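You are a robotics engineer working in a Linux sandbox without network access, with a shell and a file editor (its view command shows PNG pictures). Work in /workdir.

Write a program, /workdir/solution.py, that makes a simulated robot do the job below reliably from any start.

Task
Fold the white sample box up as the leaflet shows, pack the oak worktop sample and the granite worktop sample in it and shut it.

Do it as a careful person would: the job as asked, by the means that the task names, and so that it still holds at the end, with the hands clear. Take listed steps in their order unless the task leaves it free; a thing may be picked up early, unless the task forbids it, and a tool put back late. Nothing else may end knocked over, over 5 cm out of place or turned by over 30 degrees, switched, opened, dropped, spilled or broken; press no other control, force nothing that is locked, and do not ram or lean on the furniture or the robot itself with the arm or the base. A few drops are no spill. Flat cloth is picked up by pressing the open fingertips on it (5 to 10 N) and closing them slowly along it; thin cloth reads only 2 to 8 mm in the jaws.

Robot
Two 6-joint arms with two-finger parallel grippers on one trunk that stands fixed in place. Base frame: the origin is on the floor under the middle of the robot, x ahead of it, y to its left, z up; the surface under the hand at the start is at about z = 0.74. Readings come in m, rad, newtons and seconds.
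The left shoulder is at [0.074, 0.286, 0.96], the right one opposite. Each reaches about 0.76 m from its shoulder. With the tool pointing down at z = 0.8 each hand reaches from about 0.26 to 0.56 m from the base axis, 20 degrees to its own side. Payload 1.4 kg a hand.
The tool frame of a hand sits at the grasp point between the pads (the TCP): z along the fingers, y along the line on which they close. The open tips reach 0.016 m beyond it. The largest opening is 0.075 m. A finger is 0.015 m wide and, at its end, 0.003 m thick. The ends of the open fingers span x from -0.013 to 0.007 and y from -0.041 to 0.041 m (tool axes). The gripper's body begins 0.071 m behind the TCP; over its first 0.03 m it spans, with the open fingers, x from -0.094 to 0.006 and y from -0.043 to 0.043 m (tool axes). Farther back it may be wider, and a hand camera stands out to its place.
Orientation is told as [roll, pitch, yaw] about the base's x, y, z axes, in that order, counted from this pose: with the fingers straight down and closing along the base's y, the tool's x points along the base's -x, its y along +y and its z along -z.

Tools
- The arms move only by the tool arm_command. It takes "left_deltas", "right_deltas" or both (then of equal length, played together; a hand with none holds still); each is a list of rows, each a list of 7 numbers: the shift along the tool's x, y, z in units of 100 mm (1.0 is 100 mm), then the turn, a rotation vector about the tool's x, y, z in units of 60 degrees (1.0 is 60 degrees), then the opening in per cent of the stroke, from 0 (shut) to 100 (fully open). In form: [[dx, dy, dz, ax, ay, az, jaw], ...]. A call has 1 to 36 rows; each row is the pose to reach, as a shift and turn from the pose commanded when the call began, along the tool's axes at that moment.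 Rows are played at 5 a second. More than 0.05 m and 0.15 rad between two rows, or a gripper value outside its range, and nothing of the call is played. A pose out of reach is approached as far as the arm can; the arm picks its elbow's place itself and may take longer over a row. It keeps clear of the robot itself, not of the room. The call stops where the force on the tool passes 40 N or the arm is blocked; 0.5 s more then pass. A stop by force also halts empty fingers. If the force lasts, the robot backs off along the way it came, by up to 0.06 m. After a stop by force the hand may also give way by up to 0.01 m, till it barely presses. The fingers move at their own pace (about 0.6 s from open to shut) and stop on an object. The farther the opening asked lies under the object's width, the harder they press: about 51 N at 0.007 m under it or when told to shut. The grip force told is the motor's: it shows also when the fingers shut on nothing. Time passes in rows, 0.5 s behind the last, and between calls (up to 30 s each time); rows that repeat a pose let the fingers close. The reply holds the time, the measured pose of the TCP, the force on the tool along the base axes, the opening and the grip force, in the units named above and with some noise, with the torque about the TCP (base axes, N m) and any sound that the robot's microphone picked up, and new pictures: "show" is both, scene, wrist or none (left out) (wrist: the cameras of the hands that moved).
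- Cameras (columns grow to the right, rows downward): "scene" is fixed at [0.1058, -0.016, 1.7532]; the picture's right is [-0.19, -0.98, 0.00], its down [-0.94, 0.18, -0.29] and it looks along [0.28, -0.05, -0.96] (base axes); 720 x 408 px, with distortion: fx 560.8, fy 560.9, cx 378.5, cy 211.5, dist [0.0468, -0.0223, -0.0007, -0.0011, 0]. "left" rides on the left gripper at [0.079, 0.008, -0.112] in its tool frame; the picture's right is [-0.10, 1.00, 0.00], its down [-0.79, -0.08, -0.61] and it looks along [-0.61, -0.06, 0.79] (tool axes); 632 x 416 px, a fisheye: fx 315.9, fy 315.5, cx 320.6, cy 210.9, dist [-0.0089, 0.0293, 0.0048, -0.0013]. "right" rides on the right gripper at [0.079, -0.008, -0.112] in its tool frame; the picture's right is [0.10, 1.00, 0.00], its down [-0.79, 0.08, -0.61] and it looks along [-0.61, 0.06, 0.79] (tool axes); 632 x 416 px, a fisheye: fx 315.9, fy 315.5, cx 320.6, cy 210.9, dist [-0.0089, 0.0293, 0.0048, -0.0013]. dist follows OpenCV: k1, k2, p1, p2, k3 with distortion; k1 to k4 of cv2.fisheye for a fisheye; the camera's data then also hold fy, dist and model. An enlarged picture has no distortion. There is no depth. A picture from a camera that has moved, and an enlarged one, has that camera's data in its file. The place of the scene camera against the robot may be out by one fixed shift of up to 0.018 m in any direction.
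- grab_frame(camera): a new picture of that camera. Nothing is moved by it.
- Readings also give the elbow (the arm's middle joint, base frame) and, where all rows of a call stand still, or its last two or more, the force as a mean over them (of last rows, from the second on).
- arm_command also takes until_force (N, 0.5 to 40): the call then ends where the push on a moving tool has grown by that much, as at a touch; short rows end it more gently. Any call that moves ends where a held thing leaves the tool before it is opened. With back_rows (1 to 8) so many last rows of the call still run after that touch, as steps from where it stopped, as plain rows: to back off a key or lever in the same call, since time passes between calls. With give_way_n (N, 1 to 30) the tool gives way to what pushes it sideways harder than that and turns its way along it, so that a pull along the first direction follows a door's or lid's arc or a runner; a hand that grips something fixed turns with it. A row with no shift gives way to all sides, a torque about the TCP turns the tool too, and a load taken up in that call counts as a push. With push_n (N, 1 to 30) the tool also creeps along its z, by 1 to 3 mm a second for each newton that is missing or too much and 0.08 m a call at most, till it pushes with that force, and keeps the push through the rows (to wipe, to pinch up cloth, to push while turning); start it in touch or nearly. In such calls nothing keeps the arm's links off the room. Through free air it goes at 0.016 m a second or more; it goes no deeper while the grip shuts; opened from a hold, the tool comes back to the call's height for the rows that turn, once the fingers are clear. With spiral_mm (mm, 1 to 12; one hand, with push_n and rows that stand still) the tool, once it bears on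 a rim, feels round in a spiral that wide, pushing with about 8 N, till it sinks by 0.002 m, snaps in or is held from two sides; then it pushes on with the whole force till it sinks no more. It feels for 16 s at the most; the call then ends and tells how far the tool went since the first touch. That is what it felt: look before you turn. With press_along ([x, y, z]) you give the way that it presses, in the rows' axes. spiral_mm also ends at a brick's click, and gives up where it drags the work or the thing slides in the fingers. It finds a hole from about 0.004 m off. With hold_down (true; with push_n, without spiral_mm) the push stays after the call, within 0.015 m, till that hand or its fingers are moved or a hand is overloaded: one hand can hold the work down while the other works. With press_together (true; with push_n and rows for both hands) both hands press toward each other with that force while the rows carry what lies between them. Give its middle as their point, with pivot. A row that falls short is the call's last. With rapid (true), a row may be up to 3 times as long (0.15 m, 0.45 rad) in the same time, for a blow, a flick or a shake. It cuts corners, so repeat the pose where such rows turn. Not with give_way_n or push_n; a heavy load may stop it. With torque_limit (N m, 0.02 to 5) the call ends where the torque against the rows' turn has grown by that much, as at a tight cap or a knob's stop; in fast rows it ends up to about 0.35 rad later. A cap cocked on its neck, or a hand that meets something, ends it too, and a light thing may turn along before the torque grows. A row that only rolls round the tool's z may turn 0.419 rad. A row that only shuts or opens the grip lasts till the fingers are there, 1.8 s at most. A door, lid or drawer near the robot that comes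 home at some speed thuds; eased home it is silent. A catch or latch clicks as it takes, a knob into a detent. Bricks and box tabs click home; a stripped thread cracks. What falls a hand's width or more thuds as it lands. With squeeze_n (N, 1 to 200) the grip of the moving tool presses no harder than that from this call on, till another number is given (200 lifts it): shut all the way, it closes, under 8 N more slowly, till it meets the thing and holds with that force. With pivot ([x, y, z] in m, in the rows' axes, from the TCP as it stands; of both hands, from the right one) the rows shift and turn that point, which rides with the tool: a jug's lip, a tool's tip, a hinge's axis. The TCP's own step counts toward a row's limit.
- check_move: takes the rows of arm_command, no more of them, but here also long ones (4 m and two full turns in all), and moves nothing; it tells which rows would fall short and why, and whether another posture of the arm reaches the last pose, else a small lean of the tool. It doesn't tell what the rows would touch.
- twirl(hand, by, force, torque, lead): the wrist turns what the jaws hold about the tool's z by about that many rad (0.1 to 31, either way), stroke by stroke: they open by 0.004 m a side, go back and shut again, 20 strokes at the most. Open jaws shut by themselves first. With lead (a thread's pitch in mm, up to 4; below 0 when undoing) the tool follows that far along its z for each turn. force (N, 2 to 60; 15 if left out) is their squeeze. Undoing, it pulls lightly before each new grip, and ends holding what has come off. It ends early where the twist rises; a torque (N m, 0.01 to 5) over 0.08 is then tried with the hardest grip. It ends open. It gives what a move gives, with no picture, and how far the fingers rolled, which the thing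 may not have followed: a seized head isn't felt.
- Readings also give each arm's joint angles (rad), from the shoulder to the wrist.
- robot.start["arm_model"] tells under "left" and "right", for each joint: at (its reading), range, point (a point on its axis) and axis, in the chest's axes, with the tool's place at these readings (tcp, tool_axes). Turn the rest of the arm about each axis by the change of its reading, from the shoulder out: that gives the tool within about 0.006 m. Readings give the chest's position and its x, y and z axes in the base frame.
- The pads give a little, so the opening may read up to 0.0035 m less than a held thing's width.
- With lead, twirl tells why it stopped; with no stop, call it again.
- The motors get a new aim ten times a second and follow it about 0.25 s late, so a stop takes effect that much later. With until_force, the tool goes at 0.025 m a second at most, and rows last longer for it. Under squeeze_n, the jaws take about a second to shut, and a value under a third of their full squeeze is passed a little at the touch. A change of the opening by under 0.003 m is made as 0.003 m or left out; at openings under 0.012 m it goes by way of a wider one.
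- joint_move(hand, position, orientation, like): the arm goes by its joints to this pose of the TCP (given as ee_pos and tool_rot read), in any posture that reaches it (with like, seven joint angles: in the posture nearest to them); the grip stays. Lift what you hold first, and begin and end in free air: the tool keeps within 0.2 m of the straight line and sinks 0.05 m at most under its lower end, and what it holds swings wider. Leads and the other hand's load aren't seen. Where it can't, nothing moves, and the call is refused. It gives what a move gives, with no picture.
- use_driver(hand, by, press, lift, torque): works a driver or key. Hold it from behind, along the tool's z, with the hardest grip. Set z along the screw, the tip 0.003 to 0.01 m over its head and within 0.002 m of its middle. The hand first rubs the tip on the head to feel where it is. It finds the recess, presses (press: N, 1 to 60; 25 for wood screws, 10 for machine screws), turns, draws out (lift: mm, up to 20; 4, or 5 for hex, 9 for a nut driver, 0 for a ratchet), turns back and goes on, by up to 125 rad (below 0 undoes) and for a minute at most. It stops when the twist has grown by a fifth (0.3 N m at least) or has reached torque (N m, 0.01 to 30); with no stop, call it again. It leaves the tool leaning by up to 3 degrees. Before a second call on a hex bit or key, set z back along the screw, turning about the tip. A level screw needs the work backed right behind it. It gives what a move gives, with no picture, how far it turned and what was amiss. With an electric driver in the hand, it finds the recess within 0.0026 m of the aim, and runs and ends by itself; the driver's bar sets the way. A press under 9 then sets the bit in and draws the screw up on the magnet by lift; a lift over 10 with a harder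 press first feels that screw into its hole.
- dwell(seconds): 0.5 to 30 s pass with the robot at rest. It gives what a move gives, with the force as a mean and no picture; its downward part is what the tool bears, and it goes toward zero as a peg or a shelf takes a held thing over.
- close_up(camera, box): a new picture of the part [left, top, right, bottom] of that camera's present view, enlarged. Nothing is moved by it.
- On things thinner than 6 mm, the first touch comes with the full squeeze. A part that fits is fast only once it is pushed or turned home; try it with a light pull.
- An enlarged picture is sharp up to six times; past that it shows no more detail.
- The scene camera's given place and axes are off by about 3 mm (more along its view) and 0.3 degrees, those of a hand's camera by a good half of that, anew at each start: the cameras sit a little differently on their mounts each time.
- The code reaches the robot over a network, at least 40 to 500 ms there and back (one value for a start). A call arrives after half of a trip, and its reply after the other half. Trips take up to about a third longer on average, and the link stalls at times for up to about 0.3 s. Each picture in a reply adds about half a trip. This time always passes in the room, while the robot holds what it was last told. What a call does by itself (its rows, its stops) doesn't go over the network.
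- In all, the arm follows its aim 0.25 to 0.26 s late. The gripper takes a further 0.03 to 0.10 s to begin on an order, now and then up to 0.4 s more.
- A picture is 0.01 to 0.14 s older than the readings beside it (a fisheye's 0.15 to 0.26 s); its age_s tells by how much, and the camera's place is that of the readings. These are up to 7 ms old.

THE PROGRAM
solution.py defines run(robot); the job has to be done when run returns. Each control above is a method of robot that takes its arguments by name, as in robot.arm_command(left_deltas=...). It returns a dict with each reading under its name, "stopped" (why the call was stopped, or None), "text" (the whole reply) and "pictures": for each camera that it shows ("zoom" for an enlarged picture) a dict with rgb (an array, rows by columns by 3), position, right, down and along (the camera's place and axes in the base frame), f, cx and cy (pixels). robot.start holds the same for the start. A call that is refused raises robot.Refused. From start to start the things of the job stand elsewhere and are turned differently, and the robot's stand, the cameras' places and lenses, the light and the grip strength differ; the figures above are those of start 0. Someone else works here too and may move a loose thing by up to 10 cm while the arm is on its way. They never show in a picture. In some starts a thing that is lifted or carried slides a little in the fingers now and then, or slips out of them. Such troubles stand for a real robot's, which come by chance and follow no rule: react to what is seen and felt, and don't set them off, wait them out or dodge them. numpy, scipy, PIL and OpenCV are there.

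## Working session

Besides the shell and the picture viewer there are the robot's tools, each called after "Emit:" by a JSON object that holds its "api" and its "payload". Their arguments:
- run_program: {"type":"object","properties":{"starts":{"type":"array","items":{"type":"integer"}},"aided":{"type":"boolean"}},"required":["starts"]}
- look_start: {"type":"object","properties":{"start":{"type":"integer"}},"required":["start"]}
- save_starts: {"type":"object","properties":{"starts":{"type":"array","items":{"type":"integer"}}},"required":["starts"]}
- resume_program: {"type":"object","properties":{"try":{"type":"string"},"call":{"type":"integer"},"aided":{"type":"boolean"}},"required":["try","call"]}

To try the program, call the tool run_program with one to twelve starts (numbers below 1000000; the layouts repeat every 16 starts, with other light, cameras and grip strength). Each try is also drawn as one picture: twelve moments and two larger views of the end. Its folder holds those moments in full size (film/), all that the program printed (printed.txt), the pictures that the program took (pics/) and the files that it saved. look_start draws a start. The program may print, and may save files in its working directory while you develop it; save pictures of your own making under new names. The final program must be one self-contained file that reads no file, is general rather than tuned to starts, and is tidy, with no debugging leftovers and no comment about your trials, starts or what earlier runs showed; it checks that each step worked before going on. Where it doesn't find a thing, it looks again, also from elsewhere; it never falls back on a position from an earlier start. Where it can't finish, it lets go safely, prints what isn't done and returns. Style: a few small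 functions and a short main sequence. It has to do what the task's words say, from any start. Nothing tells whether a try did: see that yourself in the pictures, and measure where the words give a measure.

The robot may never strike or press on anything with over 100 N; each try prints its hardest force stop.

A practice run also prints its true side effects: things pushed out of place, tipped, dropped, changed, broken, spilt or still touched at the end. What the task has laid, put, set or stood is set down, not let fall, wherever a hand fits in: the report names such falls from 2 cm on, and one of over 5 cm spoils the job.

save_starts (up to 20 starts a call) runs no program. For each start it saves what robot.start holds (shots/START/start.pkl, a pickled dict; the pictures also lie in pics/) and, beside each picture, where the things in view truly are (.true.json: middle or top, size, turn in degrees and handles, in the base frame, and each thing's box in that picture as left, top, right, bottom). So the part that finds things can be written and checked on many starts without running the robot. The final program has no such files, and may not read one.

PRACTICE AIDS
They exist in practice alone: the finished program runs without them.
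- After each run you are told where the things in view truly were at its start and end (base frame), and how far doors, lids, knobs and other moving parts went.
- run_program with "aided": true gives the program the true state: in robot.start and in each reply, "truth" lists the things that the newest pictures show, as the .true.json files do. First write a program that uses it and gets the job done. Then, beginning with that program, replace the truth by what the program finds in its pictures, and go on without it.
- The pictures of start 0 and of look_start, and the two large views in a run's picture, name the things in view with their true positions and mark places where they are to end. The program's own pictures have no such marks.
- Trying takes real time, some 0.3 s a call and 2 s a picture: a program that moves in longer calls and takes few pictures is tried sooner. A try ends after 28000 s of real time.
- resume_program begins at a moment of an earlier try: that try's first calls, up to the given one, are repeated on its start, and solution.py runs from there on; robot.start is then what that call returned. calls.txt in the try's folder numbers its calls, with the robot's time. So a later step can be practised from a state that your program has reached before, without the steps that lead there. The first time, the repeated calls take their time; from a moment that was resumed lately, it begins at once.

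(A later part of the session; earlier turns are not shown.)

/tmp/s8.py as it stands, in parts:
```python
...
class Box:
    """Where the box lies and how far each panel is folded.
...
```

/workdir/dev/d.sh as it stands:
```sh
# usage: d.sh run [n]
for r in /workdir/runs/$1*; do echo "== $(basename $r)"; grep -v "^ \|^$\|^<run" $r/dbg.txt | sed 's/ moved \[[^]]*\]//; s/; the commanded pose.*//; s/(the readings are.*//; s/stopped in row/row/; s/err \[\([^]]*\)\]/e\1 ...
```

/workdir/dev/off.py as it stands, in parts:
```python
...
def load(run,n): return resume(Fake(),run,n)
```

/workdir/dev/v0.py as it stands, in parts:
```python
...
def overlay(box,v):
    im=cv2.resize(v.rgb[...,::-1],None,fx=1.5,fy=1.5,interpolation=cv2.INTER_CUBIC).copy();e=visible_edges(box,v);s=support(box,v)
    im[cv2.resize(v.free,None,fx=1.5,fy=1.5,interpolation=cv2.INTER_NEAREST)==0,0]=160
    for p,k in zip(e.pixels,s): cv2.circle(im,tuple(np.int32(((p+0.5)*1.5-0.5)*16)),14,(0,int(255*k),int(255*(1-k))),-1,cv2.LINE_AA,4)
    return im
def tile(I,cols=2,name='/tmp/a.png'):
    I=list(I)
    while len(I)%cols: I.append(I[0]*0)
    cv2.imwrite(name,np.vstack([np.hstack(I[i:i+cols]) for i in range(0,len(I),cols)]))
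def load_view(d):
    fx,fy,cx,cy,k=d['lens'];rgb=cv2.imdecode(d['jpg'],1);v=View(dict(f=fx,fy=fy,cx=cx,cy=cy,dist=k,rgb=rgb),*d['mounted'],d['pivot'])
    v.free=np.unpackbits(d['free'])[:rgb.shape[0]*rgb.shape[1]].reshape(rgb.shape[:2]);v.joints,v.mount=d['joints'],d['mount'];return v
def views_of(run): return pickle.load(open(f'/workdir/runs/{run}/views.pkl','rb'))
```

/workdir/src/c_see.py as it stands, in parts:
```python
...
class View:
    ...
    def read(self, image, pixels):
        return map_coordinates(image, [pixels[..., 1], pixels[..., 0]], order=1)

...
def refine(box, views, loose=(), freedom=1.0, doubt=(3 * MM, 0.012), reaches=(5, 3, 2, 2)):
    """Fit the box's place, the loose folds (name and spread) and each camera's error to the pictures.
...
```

Emit:
{"api": "run_program", "payload": {"starts": [0,1,2,4,5,7], "aided": true}}

```text
start 0: the program ran to its end; ended at 1070 s after 413 calls; force stops 0; side effects: none; picture: runs/125_start0/film.png
truly, at the start (base frame, m): white sample box middle [0.377, -0.12, 0.741], turned 13.0 degrees; oak worktop sample middle [0.419, 0.227, 0.75], turned -45.0 degrees; white sample box inside top [0.376, -0.118, 0.743], turned 13.0 degrees; granite worktop sample middle [0.349, -0.433, 0.75], turned 15.0 degrees; white sample box left lid wing middle [0.233, 0.052, 0.741], turned to 0.0 degrees (shut 90.0, open 0.0); white sample box lid middle [0.332, 0.072, 0.741], turned to 0.0 degrees (shut 90.0, open 0.0); white sample box lid flap middle [0.311, 0.161, 0.741], turned to 0.0 degrees (shut 90.0, open 0.0); white sample box left back ear middle [0.246, -0.047, 0.741], turned to 0.0 degrees (shut 90.0, open 0.0); white sample box back wall middle [0.354, -0.021, 0.741],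 turned to -0.0 degrees (shut 90.0, open 0.0); white sample box left front ear middle [0.292, -0.245, 0.741], turned to -0.0 degrees (shut 90.0, open 0.0); white sample box right lid wing middle [0.429, 0.098, 0.741], turned to 0.0 degrees (shut 90.0, open 0.0); white sample box wall top middle [0.406, -0.246, 0.741], turned to -0.0 degrees (shut 90.0, open 0.0); white sample box front wall middle [0.4, -0.219, 0.741], turned to -0.0 degrees (shut 90.0, open 0.0); white sample box inner wall middle [0.412, -0.272, 0.741], turned to 0.0 degrees (shut 90.0, open 0.0); white sample box left side middle [0.268, -0.145, 0.741], turned to 0.0 degrees (shut 90.0, open 0.0); white sample box right back ear middle [0.462, 0.004, 0.741], turned to 0.0 degrees (shut 90.0, open 0.0)
truly, at the end (base frame, m): white sample box middle [0.346, -0.038, 0.742], turned 4.0 degrees; oak worktop sample middle [0.432, 0.375, 0.75], turned -89.0 degrees; white sample box inside top [0.346, -0.036, 0.743], turned 4.0 degrees; granite worktop sample middle [0.349, -0.433, 0.75], turned 15.0 degrees; white sample box left back ear middle [0.282, 0.032, 0.766], turned to 87.2 degrees (shut 90.0, open 0.0); white sample box left lid wing middle [0.232, 0.155, 0.742], turned to 0.2 degrees (shut 90.0, open 0.0); white sample box left side middle [0.259, -0.044, 0.766], turned to 89.5 degrees (shut 90.0, open 0.0); white sample box back wall middle [0.339, 0.063, 0.742], turned to -0.0 degrees (shut 90.0, open 0.0); white sample box lid middle [0.333, 0.159, 0.741], turned to 0.0 degrees (shut 90.0, open 0.0); white sample box right back ear middle [0.4, 0.041, 0.766], turned to 86.7 degrees (shut 90.0, open 0.0); white sample box lid flap middle [0.327, 0.25, 0.742], turned to 0.2 degrees (shut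 90.0, open 0.0); white sample box wall top middle [0.351, -0.111, 0.791], turned to 89.5 degrees (shut 90.0, open 0.0); white sample box right lid wing middle [0.433, 0.169, 0.742], turned to 0.2 degrees (shut 90.0, open 0.0); white sample box inner wall middle [0.35, -0.107, 0.766], turned to 89.6 degrees (shut 90.0, open 0.0); white sample box right side middle [0.433, -0.032, 0.766], turned to 89.2 degrees (shut 90.0, open 0.0); white sample box front wall middle [0.351, -0.115, 0.766], turned to 89.4 degrees (shut 90.0, open 0.0)
truly, parts that move: white sample box left lid wing turns from 90 (shut) to 0 (open) degrees: 0 at the start, 0 to 0.2 on the way, 0.2 at the end; white sample box lid turns from 90 (shut) to 0 (open) degrees: 0 at the start, -0.5 to 0.8 on the way, 0 at the end; white sample box lid flap turns from 90 (shut) to 0 (open) degrees: 0 at the start, 0 to 0.2 on the way, 0.2 at the end; white sample box left back ear turns from 90 (shut) to 0 (open) degrees: 0 at the start, -34.1 to 160.1 on the way, 87.2 at the end; white sample box back wall turns from 90 (shut) to 0 (open) degrees: -0 at the start, -1.5 to 2.5 on the way, -0 at the end; white sample box left front ear turns from 90 (shut) to 0 (open) degrees: -0 at the start, -33.7 to 160.2 on the way, 89.6 at the end; white sample box right lid wing turns from 90 (shut) to 0 (open) degrees: 0 at the start, 0 to 0.2 on the way, 0.2 at the end; white sample box wall top turns from 90 (shut) to 0 (open) degrees: -0 at the start, -0.1 to 98.3 on the way, 89.5 at the end
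[329] fold the near wing up: no way to reach it; looking again
[335] fold the near wing up: no way to reach it; looking again
[341] fold the near wing up: no way to reach it; looking again
[347] fold the near wing up: no way to reach it; looking again
[353] fold the near wing up: no way to reach it; looking again
[359] fold the near wing up: no way to reach it; looking again
[365] fold the near wing up: no way to reach it; looking again
[371] fold the near wing up: no way to reach it; looking again
[377] fold the near wing up: no way to reach it; looking again
[383] fold the near wing up: no way to reach it; looking again
[389] fold the near wing up: no way to reach it; looking again
[395] fold the near wing up: no way to reach it; looking again
[401] fold the near wing up: no way to reach it; looking again
[407] fold the near wing up: no way to reach it; looking again
[413] END could not fold the near wing up

start 1: the program ran to its end; ended at 1198 s after 370 calls; force stops 0; side effects: sample box right back ear is still touched; picture: runs/125_start1/film.png
truly, at the start (base frame, m): white sample box middle [0.524, 0.003, 0.741], turned 29.0 degrees; oak worktop sample middle [0.46, 0.45, 0.75], turned 71.0 degrees; white sample box inside top [0.523, 0.004, 0.743], turned 29.0 degrees; granite worktop sample middle [0.559, -0.318, 0.75], turned 174.0 degrees; white sample box left lid wing middle [0.339, 0.13, 0.741], turned to 0.0 degrees (shut 90.0, open 0.0); white sample box lid flap middle [0.385, 0.256, 0.741], turned to 0.0 degrees (shut 90.0, open 0.0); white sample box lid middle [0.429, 0.176, 0.741], turned to -0.0 degrees (shut 90.0, open 0.0); white sample box left side middle [0.427, -0.051, 0.741], turned to 0.0 degrees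 (shut 90.0, open 0.0); white sample box left back ear middle [0.378, 0.038, 0.741], turned to 0.0 degrees (shut 90.0, open 0.0); white sample box back wall middle [0.475, 0.092, 0.741], turned to -0.0 degrees (shut 90.0, open 0.0); white sample box left front ear middle [0.476, -0.141, 0.741], turned to -0.0 degrees (shut 90.0, open 0.0); white sample box right lid wing middle [0.516, 0.227, 0.741], turned to 0.0 degrees (shut 90.0, open 0.0); white sample box right back ear middle [0.573, 0.144, 0.741], turned to 0.0 degrees (shut 90.0, open 0.0); white sample box front wall middle [0.573, -0.086, 0.741], turned to -0.0 degrees (shut 90.0, open 0.0); white sample box wall top middle [0.586, -0.11, 0.741], turned to -0.0 degrees (shut 90.0, open 0.0); white sample box inner wall middle [0.599, -0.134, 0.741], turned to -0.0 degrees (shut 90.0, open 0.0)
truly, at the end (base frame, m): white sample box middle [0.208, 0.034, 0.154], turned -148.0 degrees; oak worktop sample middle [0.46, 0.45, 0.75], turned 71.0 degrees; white sample box inside top [0.206, 0.035, 0.153], turned -148.0 degrees; granite worktop sample middle [0.462, -0.432, 0.75], turned 90.0 degrees
truly, parts that move: white sample box left lid wing turns from 90 (shut) to 0 (open) degrees: 0 at the start, 0 to 0.1 on the way, 0 at the end; white sample box lid flap turns from 90 (shut) to 0 (open) degrees: 0 at the start, 0 to 0.3 on the way, 0.2 at the end; white sample box lid turns from 90 (shut) to 0 (open) degrees: -0 at the start, -0.2 to 1.8 on the way, 0 at the end; white sample box left side turns from 90 (shut) to 0 (open) degrees: 0 at the start, 0 to 152.6 on the way, 89.6 at the end; white sample box left back ear turns from 90 (shut) to 0 (open) degrees: 0 at the start, -40.3 to 160.1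 on the way, 88.1 at the end; white sample box back wall turns from 90 (shut) to 0 (open) degrees: -0 at the start, -1.2 to 2.7 on the way, -0 at the end; white sample box left front ear turns from 90 (shut) to 0 (open) degrees: -0 at the start, -39.9 to 160.6 on the way, 89.6 at the end; white sample box right lid wing turns from 90 (shut) to 0 (open) degrees: 0 at the start, 0 to 0.2 on the way, 0.2 at the end
[365] slide the box within reach: no way to reach it; looking again
[368] fold the near wing up: no way to reach it; looking again
[370] END no way to reach it

start 2: the program ran to its end; ended at 1828 s after 631 calls; force stops 1, the hardest at 40 N; side effects: none; picture: runs/125_start2/film.png
truly, at the start (base frame, m): white sample box middle [0.482, 0.075, 0.741], turned 16.0 degrees; oak worktop sample middle [0.487, 0.423, 0.75], turned 6.0 degrees; white sample box inside top [0.482, 0.077, 0.743], turned 16.0 degrees; granite worktop sample middle [0.509, -0.257, 0.75], turned 95.0 degrees; white sample box left lid wing middle [0.329, 0.239, 0.741], turned to 0.0 degrees (shut 90.0, open 0.0); white sample box left back ear middle [0.347, 0.141, 0.741], turned to 0.0 degrees (shut 90.0, open 0.0); white sample box lid middle [0.426, 0.265, 0.741], turned to 0.0 degrees (shut 90.0, open 0.0); white sample box back wall middle [0.454, 0.173, 0.741], turned to -0.0 degrees (shut 90.0, open 0.0); white sample box left side middle [0.376, 0.044, 0.741], turned to 0.0 degrees (shut 90.0, open 0.0); white sample box lid flap middle [0.4, 0.352, 0.741], turned to 0.0 degrees (shut 90.0, open 0.0); white sample box right lid wing middle [0.522, 0.296, 0.741], turned to 0.0 degrees (shut 90.0, open 0.0); white sample box right back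 ear middle [0.56, 0.204, 0.741], turned to 0.0 degrees (shut 90.0, open 0.0); white sample box left front ear middle [0.405, -0.054, 0.741], turned to -0.0 degrees (shut 90.0, open 0.0); white sample box right side middle [0.589, 0.107, 0.741], turned to 0.0 degrees (shut 90.0, open 0.0); white sample box front wall middle [0.511, -0.022, 0.741], turned to -0.0 degrees (shut 90.0, open 0.0); white sample box wall top middle [0.519, -0.048, 0.741], turned to -0.0 degrees (shut 90.0, open 0.0)
truly, at the end (base frame, m): white sample box middle [0.399, -0.059, 0.741], turned 1.0 degrees; oak worktop sample middle [0.359, -0.05, 0.753], turned -88.0 degrees; white sample box inside top [0.399, -0.058, 0.743], turned 1.0 degrees; granite worktop sample middle [0.428, -0.057, 0.753], turned 90.0 degrees; white sample box wall top middle [0.401, -0.133, 0.79], turned to 93.5 degrees (shut 90.0, open 0.0); white sample box front wall middle [0.401, -0.136, 0.766], turned to 89.4 degrees (shut 90.0, open 0.0); white sample box lid middle [0.396, 0.044, 0.851], turned to 43.3 degrees (shut 90.0, open 0.0); white sample box left lid wing middle [0.314, 0.023, 0.853], turned to 87.6 degrees (shut 90.0, open 0.0); white sample box inner wall middle [0.4, -0.129, 0.766], turned to 85.6 degrees (shut 90.0, open 0.0); white sample box lid flap middle [0.397, 0.02, 0.928], turned to 69.4 degrees (shut 90.0, open 0.0); white sample box left side middle [0.312, -0.061, 0.766], turned to 89.6 degrees (shut 90.0, open 0.0); white sample box right lid wing middle [0.48, 0.027, 0.853], turned to 87.7 degrees (shut 90.0, open 0.0); white sample box back wall middle [0.397, 0.033, 0.76], turned to 50.4 degrees (shut 90.0, open 0.0); white sample box left back ear middle [0.338, 0.013, 0.766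], turned to 88.0 degrees (shut 90.0, open 0.0); white sample box right back ear middle [0.456, 0.017, 0.766], turned to 86.8 degrees (shut 90.0, open 0.0); white sample box right side middle [0.485, -0.057, 0.766], turned to 89.6 degrees (shut 90.0, open 0.0)
truly, parts that move: white sample box left lid wing turns from 90 (shut) to 0 (open) degrees: 0 at the start, 0 to 88.3 on the way, 87.6 at the end; white sample box left back ear turns from 90 (shut) to 0 (open) degrees: 0 at the start, -50.2 to 161.5 on the way, 88 at the end; white sample box lid turns from 90 (shut) to 0 (open) degrees: 0 at the start, -0.7 to 76.2 on the way, 43.3 at the end; white sample box back wall turns from 90 (shut) to 0 (open) degrees: -0 at the start, -2.6 to 90.5 on the way, 50.4 at the end; white sample box left side turns from 90 (shut) to 0 (open) degrees: 0 at the start, 0 to 155.8 on the way, 89.6 at the end; white sample box lid flap turns from 90 (shut) to 0 (open) degrees: 0 at the start, -0.8 to 123.5 on the way, 69.4 at the end; white sample box right lid wing turns from 90 (shut) to 0 (open) degrees: 0 at the start, 0 to 88.7 on the way, 87.7 at the end; white sample box right back ear turns from 90 (shut) to 0 (open) degrees: 0 at the start, -31.8 to 159.5 on the way, 86.8 at the end
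[183] fold the far side up: stopped in row 36 (right hand): the arm was blocked (hand on something outside); the com
[194] fold the far side up: stopped in row 36 (right hand): the arm was blocked (hand on something outside); the com
[483] fold the far wing up: stopped in row 36 (left hand): the arm was blocked (hand on something outside); the comm
[492] fold the far wing up: stopped in row 5 (left hand): the force on the tool passed its limit at 40 N (the readin
[630] done

start 4: the program ran to its end; ended at 1116 s after 409 calls; force stops 1, the hardest at 40 N; side effects: none; picture: runs/125_start4/film.png
truly, at the start (base frame, m): white sample box middle [0.323, -0.006, 0.741], turned 24.0 degrees; oak worktop sample middle [0.346, 0.401, 0.75], turned -22.0 degrees; white sample box inside top [0.323, -0.004, 0.743], turned 24.0 degrees; granite worktop sample middle [0.312, -0.41, 0.75], turned 91.0 degrees; short pine block middle [0.45, 0.78, 0.91], turned -5.0 degrees; white sample box lid flap middle [0.205, 0.257, 0.741], turned to 0.0 degrees (shut 90.0, open 0.0); white sample box right lid wing middle [0.333, 0.218, 0.741], turned to 0.0 degrees (shut 90.0, open 0.0); white sample box lid middle [0.242, 0.174, 0.741], turned to -0.0 degrees (shut 90.0, open 0.0); white sample box inner wall middle [0.388, -0.149, 0.741], turned to -0.0 degrees (shut 90.0, open 0.0); white sample box left front ear middle [0.264, -0.145, 0.741], turned to -0.0 degrees (shut 90.0, open 0.0); white sample box right back ear middle [0.383, 0.132, 0.741], turned to 0.0 degrees (shut 90.0, open 0.0); caliper slider middle [0.422, 0.944, 0.888], slid to 0.06 (shut 0.0, open 0.105); white sample box wall top middle [0.376, -0.124, 0.741], turned to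 -0.0 degrees (shut 90.0, open 0.0)
truly, at the end (base frame, m): white sample box middle [0.352, -0.037, 0.742], turned 5.0 degrees; oak worktop sample middle [0.346, 0.401, 0.75], turned -22.0 degrees; white sample box inside top [0.352, -0.035, 0.743], turned 5.0 degrees; granite worktop sample middle [0.512, -0.435, 0.75], turned 90.0 degrees; white sample box left back ear middle [0.287, 0.032, 0.766], turned to 87.8 degrees (shut 90.0, open 0.0); white sample box left lid wing middle [0.234, 0.154, 0.742], turned to 0.3 degrees (shut 90.0, open 0.0); white sample box left side middle [0.266, -0.044, 0.766], turned to 90.3 degrees (shut 90.0, open 0.0); white sample box back wall middle [0.343, 0.064, 0.742], turned to -0.0 degrees (shut 90.0, open 0.0); white sample box lid middle [0.335, 0.16, 0.741], turned to 0.0 degrees (shut 90.0, open 0.0); white sample box right back ear middle [0.405, 0.043, 0.766], turned to 85.7 degrees (shut 90.0, open 0.0); white sample box lid flap middle [0.327, 0.251, 0.742], turned to 0.3 degrees (shut 90.0, open 0.0); white sample box wall top middle [0.358, -0.11, 0.791], turned to 90.4 degrees (shut 90.0, open 0.0); white sample box inner wall middle [0.358, -0.106, 0.766], turned to 88.8 degrees (shut 90.0, open 0.0); white sample box right lid wing middle [0.435, 0.171, 0.742], turned to 0.5 degrees (shut 90.0, open 0.0); white sample box right side middle [0.438, -0.029, 0.766], turned to 89.2 degrees (shut 90.0, open 0.0); white sample box front wall middle [0.358, -0.113, 0.766], turned to 89.4 degrees (shut 90.0, open 0.0)
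truly, parts that move: white sample box lid flap turns from 90 (shut) to 0 (open) degrees: 0 at the start, 0 to 0.4 on the way, 0.3 at the end; white sample box right lid wing turns from 90 (shut) to 0 (open) degrees: 0 at the start, 0 to 0.5 on the way, 0.5 at the end; white sample box lid turns from 90 (shut) to 0 (open) degrees: -0 at the start, -0.6 to 1.3 on the way, 0 at the end; white sample box inner wall turns from 90 (shut) to 0 (open) degrees: -0 at the start, -0.1 to 108.6 on the way, 88.8 at the end; white sample box left front ear turns from 90 (shut) to 0 (open) degrees: -0 at the start, -38.7 to 160.8 on the way, 89.6 at the end; white sample box right back ear turns from 90 (shut) to 0 (open) degrees: 0 at the start, -21.3 to 156.3 on the way, 85.7 at the end; caliper slider slides from 0 (shut) to 105 (open) mm: 60 at the start, 60 to 60 on the way, 60 at the end; white sample box wall top turns from 90 (shut) to 0 (open) degrees: -0 at the start, -0 to 98 on the way, 90.4 at the end
[246] raise the front wall: stopped in row 9 (right hand): the force on the tool passed its limit at 40 N (the readi
[342] fold the near wing up: no way to reach it; looking again
[347] fold the near wing up: no way to reach it; looking again
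[353] fold the near wing up: no way to reach it; looking again
[358] fold the near wing up: no way to reach it; looking again
[363] fold the near wing up: no way to reach it; looking again
[368] fold the near wing up: no way to reach it; looking again
[373] fold the near wing up: no way to reach it; looking again
[378] fold the near wing up: no way to reach it; looking again
[383] fold the near wing up: no way to reach it; looking again
[388] fold the near wing up: no way to reach it; looking again
[394] fold the near wing up: no way to reach it; looking again
[399] fold the near wing up: no way to reach it; looking again
[404] fold the near wing up: no way to reach it; looking again
[409] END could not fold the near wing up

start 5: the program ran to its end; ended at 1536 s after 512 calls; force stops 0; side effects: none; picture: runs/125_start5/film.png
truly, at the start (base frame, m): white sample box middle [0.37, -0.143, 0.741], turned -14.0 degrees; oak worktop sample middle [0.457, 0.229, 0.75], turned -11.0 degrees; white sample box inside top [0.371, -0.142, 0.743], turned -14.0 degrees; granite worktop sample middle [0.442, -0.452, 0.75], turned 22.0 degrees; white sample box inner wall middle [0.331, -0.295, 0.741], turned to 0.0 degrees (shut 90.0, open 0.0); white sample box wall top middle [0.338, -0.268, 0.741], turned to -0.0 degrees (shut 90.0, open 0.0); white sample box front wall middle [0.345, -0.241, 0.741], turned to -0.0 degrees (shut 90.0, open 0.0); white sample box right front ear middle [0.452, -0.27, 0.741], turned to -0.0 degrees (shut 90.0, open 0.0); white sample box left front ear middle [0.237, -0.215, 0.741], turned to -0.0 degrees (shut 90.0, open 0.0); white sample box right side middle [0.478, -0.171, 0.741], turned to 0.0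 degrees (shut 90.0, open 0.0); short pine block middle [0.5, 0.63, 0.91], turned -5.0 degrees; white sample box left side middle [0.263, -0.116, 0.741], turned to 0.0 degrees (shut 90.0, open 0.0); white sample box back wall middle [0.395, -0.045, 0.741], turned to -0.0 degrees (shut 90.0, open 0.0); white sample box right back ear middle [0.503, -0.073, 0.741], turned to 0.0 degrees (shut 90.0, open 0.0); white sample box lid flap middle [0.442, 0.137, 0.741], turned to 0.0 degrees (shut 90.0, open 0.0); leaflet middle [0.662, -0.13, 0.873], turned -91.0 degrees
truly, at the end (base frame, m): white sample box inside top [0.385, -0.032, 0.743], turned 4.0 degrees; white sample box wall top middle [0.39, -0.107, 0.791], turned to 89.6 degrees (shut 90.0, open 0.0); white sample box front wall middle [0.39, -0.11, 0.766], turned to 89.4 degrees (shut 90.0, open 0.0); white sample box inner wall middle [0.39, -0.103, 0.766], turned to 89.6 degrees (shut 90.0, open 0.0); short pine block middle [0.5, 0.63, 0.91], turned -5.0 degrees; white sample box left side middle [0.299, -0.039, 0.766], turned to 89.7 degrees (shut 90.0, open 0.0); white sample box left lid wing middle [0.302, -0.034, 0.768], turned to 87.9 degrees (shut 90.0, open 0.0); white sample box back wall middle [0.38, 0.044, 0.766], turned to 87.6 degrees (shut 90.0, open 0.0); white sample box lid middle [0.385, -0.026, 0.787], turned to 95.1 degrees (shut 90.0, open 0.0); white sample box right side middle [0.472, -0.028, 0.766], turned to 89.7 degrees (shut 90.0, open 0.0)
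truly, parts that move: white sample box inner wall turns from 90 (shut) to 0 (open) degrees: 0 at the start, 0 to 109.5 on the way, 89.6 at the end; white sample box wall top turns from 90 (shut) to 0 (open) degrees: -0 at the start, -0 to 98.3 on the way, 89.6 at the end; white sample box front wall turns from 90 (shut) to 0 (open) degrees: -0 at the start, -0 to 90.6 on the way, 89.4 at the end; white sample box right front ear turns from 90 (shut) to 0 (open) degrees: -0 at the start, -22.6 to 156.6 on the way, 89.6 at the end; white sample box left front ear turns from 90 (shut) to 0 (open) degrees: -0 at the start, -40 to 160.4 on the way, 89.6 at the end; white sample box right side turns from 90 (shut) to 0 (open) degrees: 0 at the start, 0 to 147.2 on the way, 89.7 at the end; white sample box left side turns from 90 (shut) to 0 (open) degrees: 0 at the start, 0 to 152.6 on the way, 89.7 at the end; white sample box back wall turns from 90 (shut) to 0 (open) degrees: -0 at the start, -1.7 to 90.5 on the way, 87.6 at the end
[370] fold the far wing up: stopped in row 36 (left hand): the arm was blocked (hand on something outside); the comm
[511] done

start 7: the program ran to its end; ended at 1818 s after 569 calls; force stops 0; side effects: none; picture: runs/125_start7/film.png
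truly, at the start (base frame, m): white sample box middle [0.421, -0.129, 0.741], turned 17.0 degrees; oak worktop sample middle [0.48, 0.339, 0.75], turned 66.0 degrees; white sample box inside top [0.42, -0.128, 0.743], turned 17.0 degrees; granite worktop sample middle [0.406, -0.371, 0.75], turned 137.0 degrees; white sample box left front ear middle [0.345, -0.26, 0.741], turned to -0.0 degrees (shut 90.0, open 0.0); white sample box lid flap middle [0.336, 0.147, 0.741], turned to 0.0 degrees (shut 90.0, open 0.0); white sample box inner wall middle [0.467, -0.279, 0.741], turned to 0.0 degrees (shut 90.0, open 0.0); white sample box wall top middle [0.459, -0.253, 0.741], turned to -0.0 degrees (shut 90.0, open 0.0); short pine block middle [0.55, 0.73, 0.91], turned -5.0 degrees; white sample box front wall middle [0.45, -0.226, 0.741], turned to -0.0 degrees (shut 90.0, open 0.0); white sample box lid middle [0.363, 0.059, 0.741], turned to 0.0 degrees (shut 90.0, open 0.0); white sample box right lid wing middle [0.458, 0.092, 0.741], turned to 0.0 degrees (shut 90.0, open 0.0); white sample box left side middle [0.314, -0.162, 0.741], turned to 0.0 degrees (shut 90.0, open 0.0)
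truly, at the end (base frame, m): white sample box wall top middle [0.414, -0.099, 0.791], turned to 90.1 degrees (shut 90.0, open 0.0); white sample box front wall middle [0.415, -0.102, 0.766], turned to 89.4 degrees (shut 90.0, open 0.0); white sample box inner wall middle [0.414, -0.095, 0.766], turned to 89.1 degrees (shut 90.0, open 0.0); white sample box left side middle [0.322, -0.032, 0.766], turned to 89.7 degrees (shut 90.0, open 0.0); white sample box left lid wing middle [0.326, -0.027, 0.768], turned to 87.9 degrees (shut 90.0, open 0.0); white sample box back wall middle [0.402, 0.052, 0.766], turned to 87.6 degrees (shut 90.0, open 0.0); white sample box lid middle [0.408, -0.018, 0.787], turned to 95.0 degrees (shut 90.0, open 0.0); white sample box right side middle [0.495, -0.018, 0.766], turned to 89.7 degrees (shut 90.0, open 0.0)
truly, parts that move: white sample box left front ear turns from 90 (shut) to 0 (open) degrees: -0 at the start, -49.9 to 160.9 on the way, 89.6 at the end; white sample box lid flap turns from 90 (shut) to 0 (open) degrees: 0 at the start, 0 to 118.2 on the way, 84.7 at the end; white sample box inner wall turns from 90 (shut) to 0 (open) degrees: 0 at the start, 0 to 111.9 on the way, 89.1 at the end; white sample box wall top turns from 90 (shut) to 0 (open) degrees: -0 at the start, -0 to 98.2 on the way, 90.1 at the end; white sample box front wall turns from 90 (shut) to 0 (open) degrees: -0 at the start, -0 to 90.6 on the way, 89.4 at the end; white sample box lid turns from 90 (shut) to 0 (open) degrees: 0 at the start, -2 to 95 on the way, 95 at the end; white sample box right lid wing turns from 90 (shut) to 0 (open) degrees: 0 at the start, 0 to 88.9 on the way, 88.4 at the end; white sample box left side turns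 from 90 (shut) to 0 (open) degrees: 0 at the start, 0 to 155.4 on the way, 89.7 at the end
[163] fold the far side up: stopped in row 36 (right hand): the arm was blocked (hand on something outside); the com
[174] fold the far side up: stopped in row 36 (right hand): the arm was blocked (hand on something outside); the com
[426] fold the far wing up: stopped in row 36 (left hand): the arm was blocked (hand on something outside); the comm
[491] lift the lid: the box is not as it was; looking again
[568] done
```

```bash
cd /workdir/dev; sh d.sh 125_start1 14 170; sh d.sh 125_start2 22 150; cd ../runs; for r in 125_start*; do echo $r $(grep -o "see \(ns\|fs\|nw\|fw\|flap\)=[-0-9/]*\|STOP\|flat [02]" $r/dbg.txt | sed 's/see //; s/=[-0-9]*\//=/; s/flat /F/' | tr '\n' ' ' | sed 's/\(F. nw=-*0 \)\{4,\}/.../'); done
```

```text
== 125_start1
[301] STOP row 9 (right hand): the held thing left the tool
[312] ['heard: click, click']
[321] see front=89/89 top=3/91* inner=66/88* e-6.3 2.3 0.1 0.82 0.79
[336] see nbe=87/88 e-7.6 4.6 -0.1 0.84 0.92
[342] swing
[352] see fbe=87/88 e-8.1 5. -0.6 0.89 0.94
[352] flat 0 nw 0.0
[356] ['heard: thud']
[365] see nw=25/0* e611.2 -27.7 -29.2 0.74
[365] !! slide the box within reach: no way to reach it; looking again
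[368] !! fold the near wing up: no way to reach it; looking again
[370] !! END no way to reach it
[370] ['fold_box', 'fold_up', 'fold', 'repeat', 'ensure', '<lambda>', 'inspect', 'inspect', 'face', 'choose', 'choose']
[370] real 665
== 125_start2
[534] see top=88/94* inner=91/86* fw=56/60* e 5.1 15.6 3.2 0.86 0.95
[542] see top=88/94* inner=91/86* ffe=94/90* fw=89/89 e 4.8 15.8 3.2 0.85 0.93
[542] flat 2 flap 0.9
[550] see top=88/94* inner=91/86* flap=10/15* ffe=94/90* e 5.1 14.9 3.0 0.91 0.94
[557] see top=88/94* inner=91/86* flap=29/35* ffe=94/90* e 4.5 15.4 2.9 0.92 0.95
[559] align lever l [3.7 1.1 0.7] [ 0.2 0.5 0.6 -0.3 0.2 0.1] e 8.2 16.6 3.6
[564] see top=88/94* inner=91/86* flap=56/56 ffe=94/90* e 4.1 16.8 1.9 0.92 0.95
[567] align hold r [ 4.4 -0.4 0.8] [-0.2 0.2 0.2 0.5 -0. -0. ] e 8.5 16.4 2.7
[570] align take l [-7.7 4.8 -1.4] [-0.2 -0.4 1.5 1.3 -0.3 -0.1] e-0.2 19.2 1.3
[577] see top=87/94* inner=91/86* back=17/16 lid=-3/-0 ffe=94/90* e 3.5 15.3 2.0 0.92 0.95
[580] align hold r [ 4.3 -1.5 0.8] [-0.2 -0.3 -0.6 0.5 -0.1 -0. ] e 7.8 13.8 2.8
[589] see top=87/94* inner=91/86* back=37/35 lid=-2/0 ffe=94/90* e 4.2 14.8 2.1 0.90 0.95
[591] oak [420. 480. 177.] e-14. 21. 2
[598] see front=85/89* top=87/94* inner=91/86* ffe=95/90* e 6.7 18.4 2.7 0.83 0.93
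[601] oak [368. -32. 96.] e10. 16. 4
[603] granite [ 496. -440. 90.] e31. 18. 3
[609] see front=84/89* top=87/94* inner=91/86* back=40/35* lid=-6/-0* ffe=95/90* e 4.3 21.8 2.7 0.86 0.72
[611] granite [436. -32. 96.] e 8. 23. 6
[613] align hold r [ 2.9 -4.2 0.2] [-0.5 0.1 -0.7 0.7 -0. -0. ] e 7.2 17.6 2.9
[630] see front=83/89* top=87/94* inner=91/86* back=96/50* lid=93/43* flap=45/69* ffe=96/90* e 4.7 26.1 2.9 0.71 0.68
[630] !! done
[631] real 1024
125_start0 F0 fs=4 F0 fs=5 F0 fs=6 F0 fs=11 fs=25 fs=42 fs=63 fs=84 STOP fs=87 F0 ns=19 ns=32 ns=48 ns=83 ns=83 ns=88 STOP STOP ...
125_start1 F2 ns=18 ns=33 ns=50 ns=84 ns=90 F0 fs=0 F0 fs=2 F0 fs=2 F0 fs=5 F0 fs=6 fs=22 fs=40 fs=59 STOP fs=80 fs=80 fs=80 STOP fs=85 STOP F0 nw=0
125_start2 F2 ns=6 F0 ns=20 ns=32 ns=44 ns=59 ns=84 ns=91 F0 fs=0 F0 fs=0 F0 fs=0 F0 fs=1 F2 STOP fs=3 F2 STOP fs=3 F0 fs=4 F0 fs=4 F0 fs=4 F0 fs=6 fs=23 fs=34 fs=48 STOP fs=81 fs=87 STOP STOP F2 F2 F2 F0 F0 F0 F2 STOP F0 STOP F0 F2
125_start4 F2 fs=8 fs=23 fs=38 fs=53 fs=56 fs=83 STOP fs=86 F0 ns=19 ns=32 ns=46 ns=84 ns=89 STOP STOP ...
125_start5 F2 fs=3 F2 fs=8 fs=24 fs=36 fs=52 fs=82 STOP fs=87 F2 ns=18 ns=29 ns=42 ns=60 ns=84 ns=89 STOP F0 nw=0 F0 nw=10 nw=32 nw=59 nw=87 nw=92 F2 STOP fw=7 fw=5 F0 fw=16 fw=33 fw=60 fw=89 F0 flap=7 F0 flap=30 flap=53 flap=53 flap=53
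125_start7 F2 ns=5 ns=7 ns=19 ns=26 ns=36 ns=48 ns=84 ns=89 ns=92 F2 STOP fs=3 F2 STOP fs=14 fs=28 fs=43 fs=62 STOP fs=81 STOP fs=86 STOP F0 nw=1 F0 nw=13 nw=27 nw=48 nw=86 nw=92 F2 STOP fw=4 F0 fw=19 fw=37 fw=62 fw=89 F2 flap=27 flap=46
```

View /workdir/runs/125_start1/film.png

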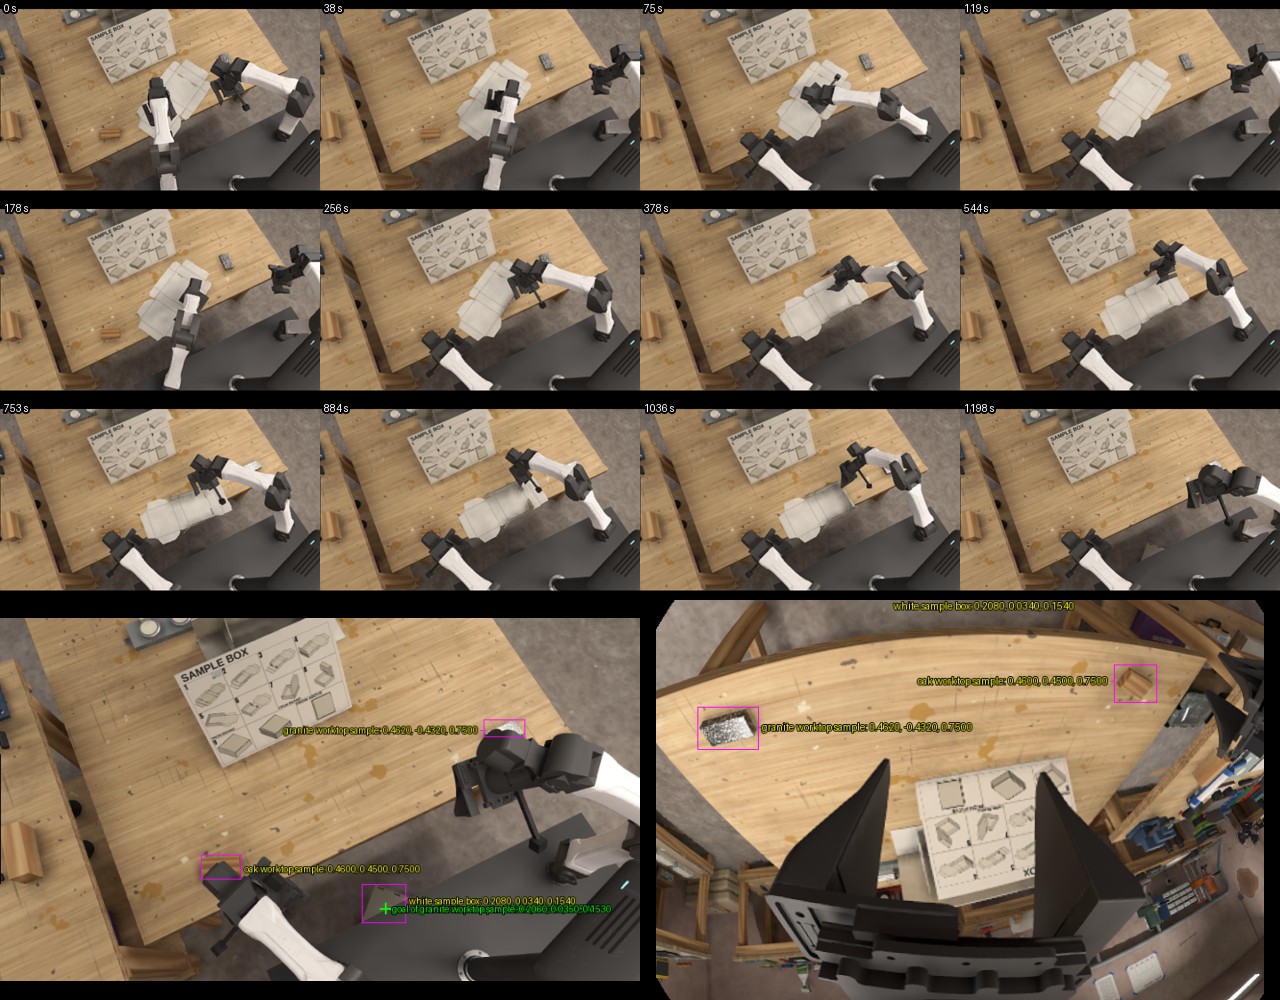

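```bash
cd /workdir/dev; sh d.sh 125_start5 4 150; sh d.sh 125_start7 12 150; cat > /tmp/v.py <<'E'
exec(open('v0.py').read())
I=[]
for run in ('125_start2','125_start5'):
    V=views_of(run);log=pickle.load(open(f'/workdir/runs/{run}/log.pkl','rb'));b=pickle.loads(log[-1])[2];b=Box(*b[0],b[1])
    for d in V[-2:]:
        v=load_view(d);refine(b,[v],freedom=0);I.append(cv2.resize(overlay(b,v),None,fx=.7,fy=.7,interpolation=cv2.INTER_AREA))
tile(I)
E
python /tmp/v.py
```

```text
== 125_start5
[494] align hold r [-0.9 -4.5 -0.6] [ 0.5 -0.8 1.3 0.2 -0.1 -0.1] e-3.1 -2.5 -0.8
[511] see back=87/88 lid=94/95 flap=58/85* nfe=95/90* fs=93/89* e-2.1 -4.3 -0.8 0.87 0.89
[511] !! done
[512] real 870
== 125_start7
[501] see back=-2/0 lid=2/-0 e-13.7 -3.1 0.1 0.90 0.84
[514] see back=17/20 lid=0/-2 e-14.4 -3.4 0.2 0.89 0.83
[526] see back=35/36 lid=1/0 e-13.7 -2.9 -0.5 0.90 0.81
[529] oak [416. 380. 90.] e-12. -4. 0
[536] see e-13.7 -1.6 -0.6 0.87 0.84
[539] oak [356. -20. 93.] e-18. 0. -2
[541] granite [ 496. -436. 90.] e-17. -6. 1
[547] see e-14.7 -2.9 -0.3 0.86 0.70
[549] granite [432. -20. 96.] e-13. -1. 3
[568] see back=87/88 lid=95/95 flap=56/85* fs=94/89* e-13.8 -7.2 -1.3 0.79 0.67
[568] !! done
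[569] real 1002
```

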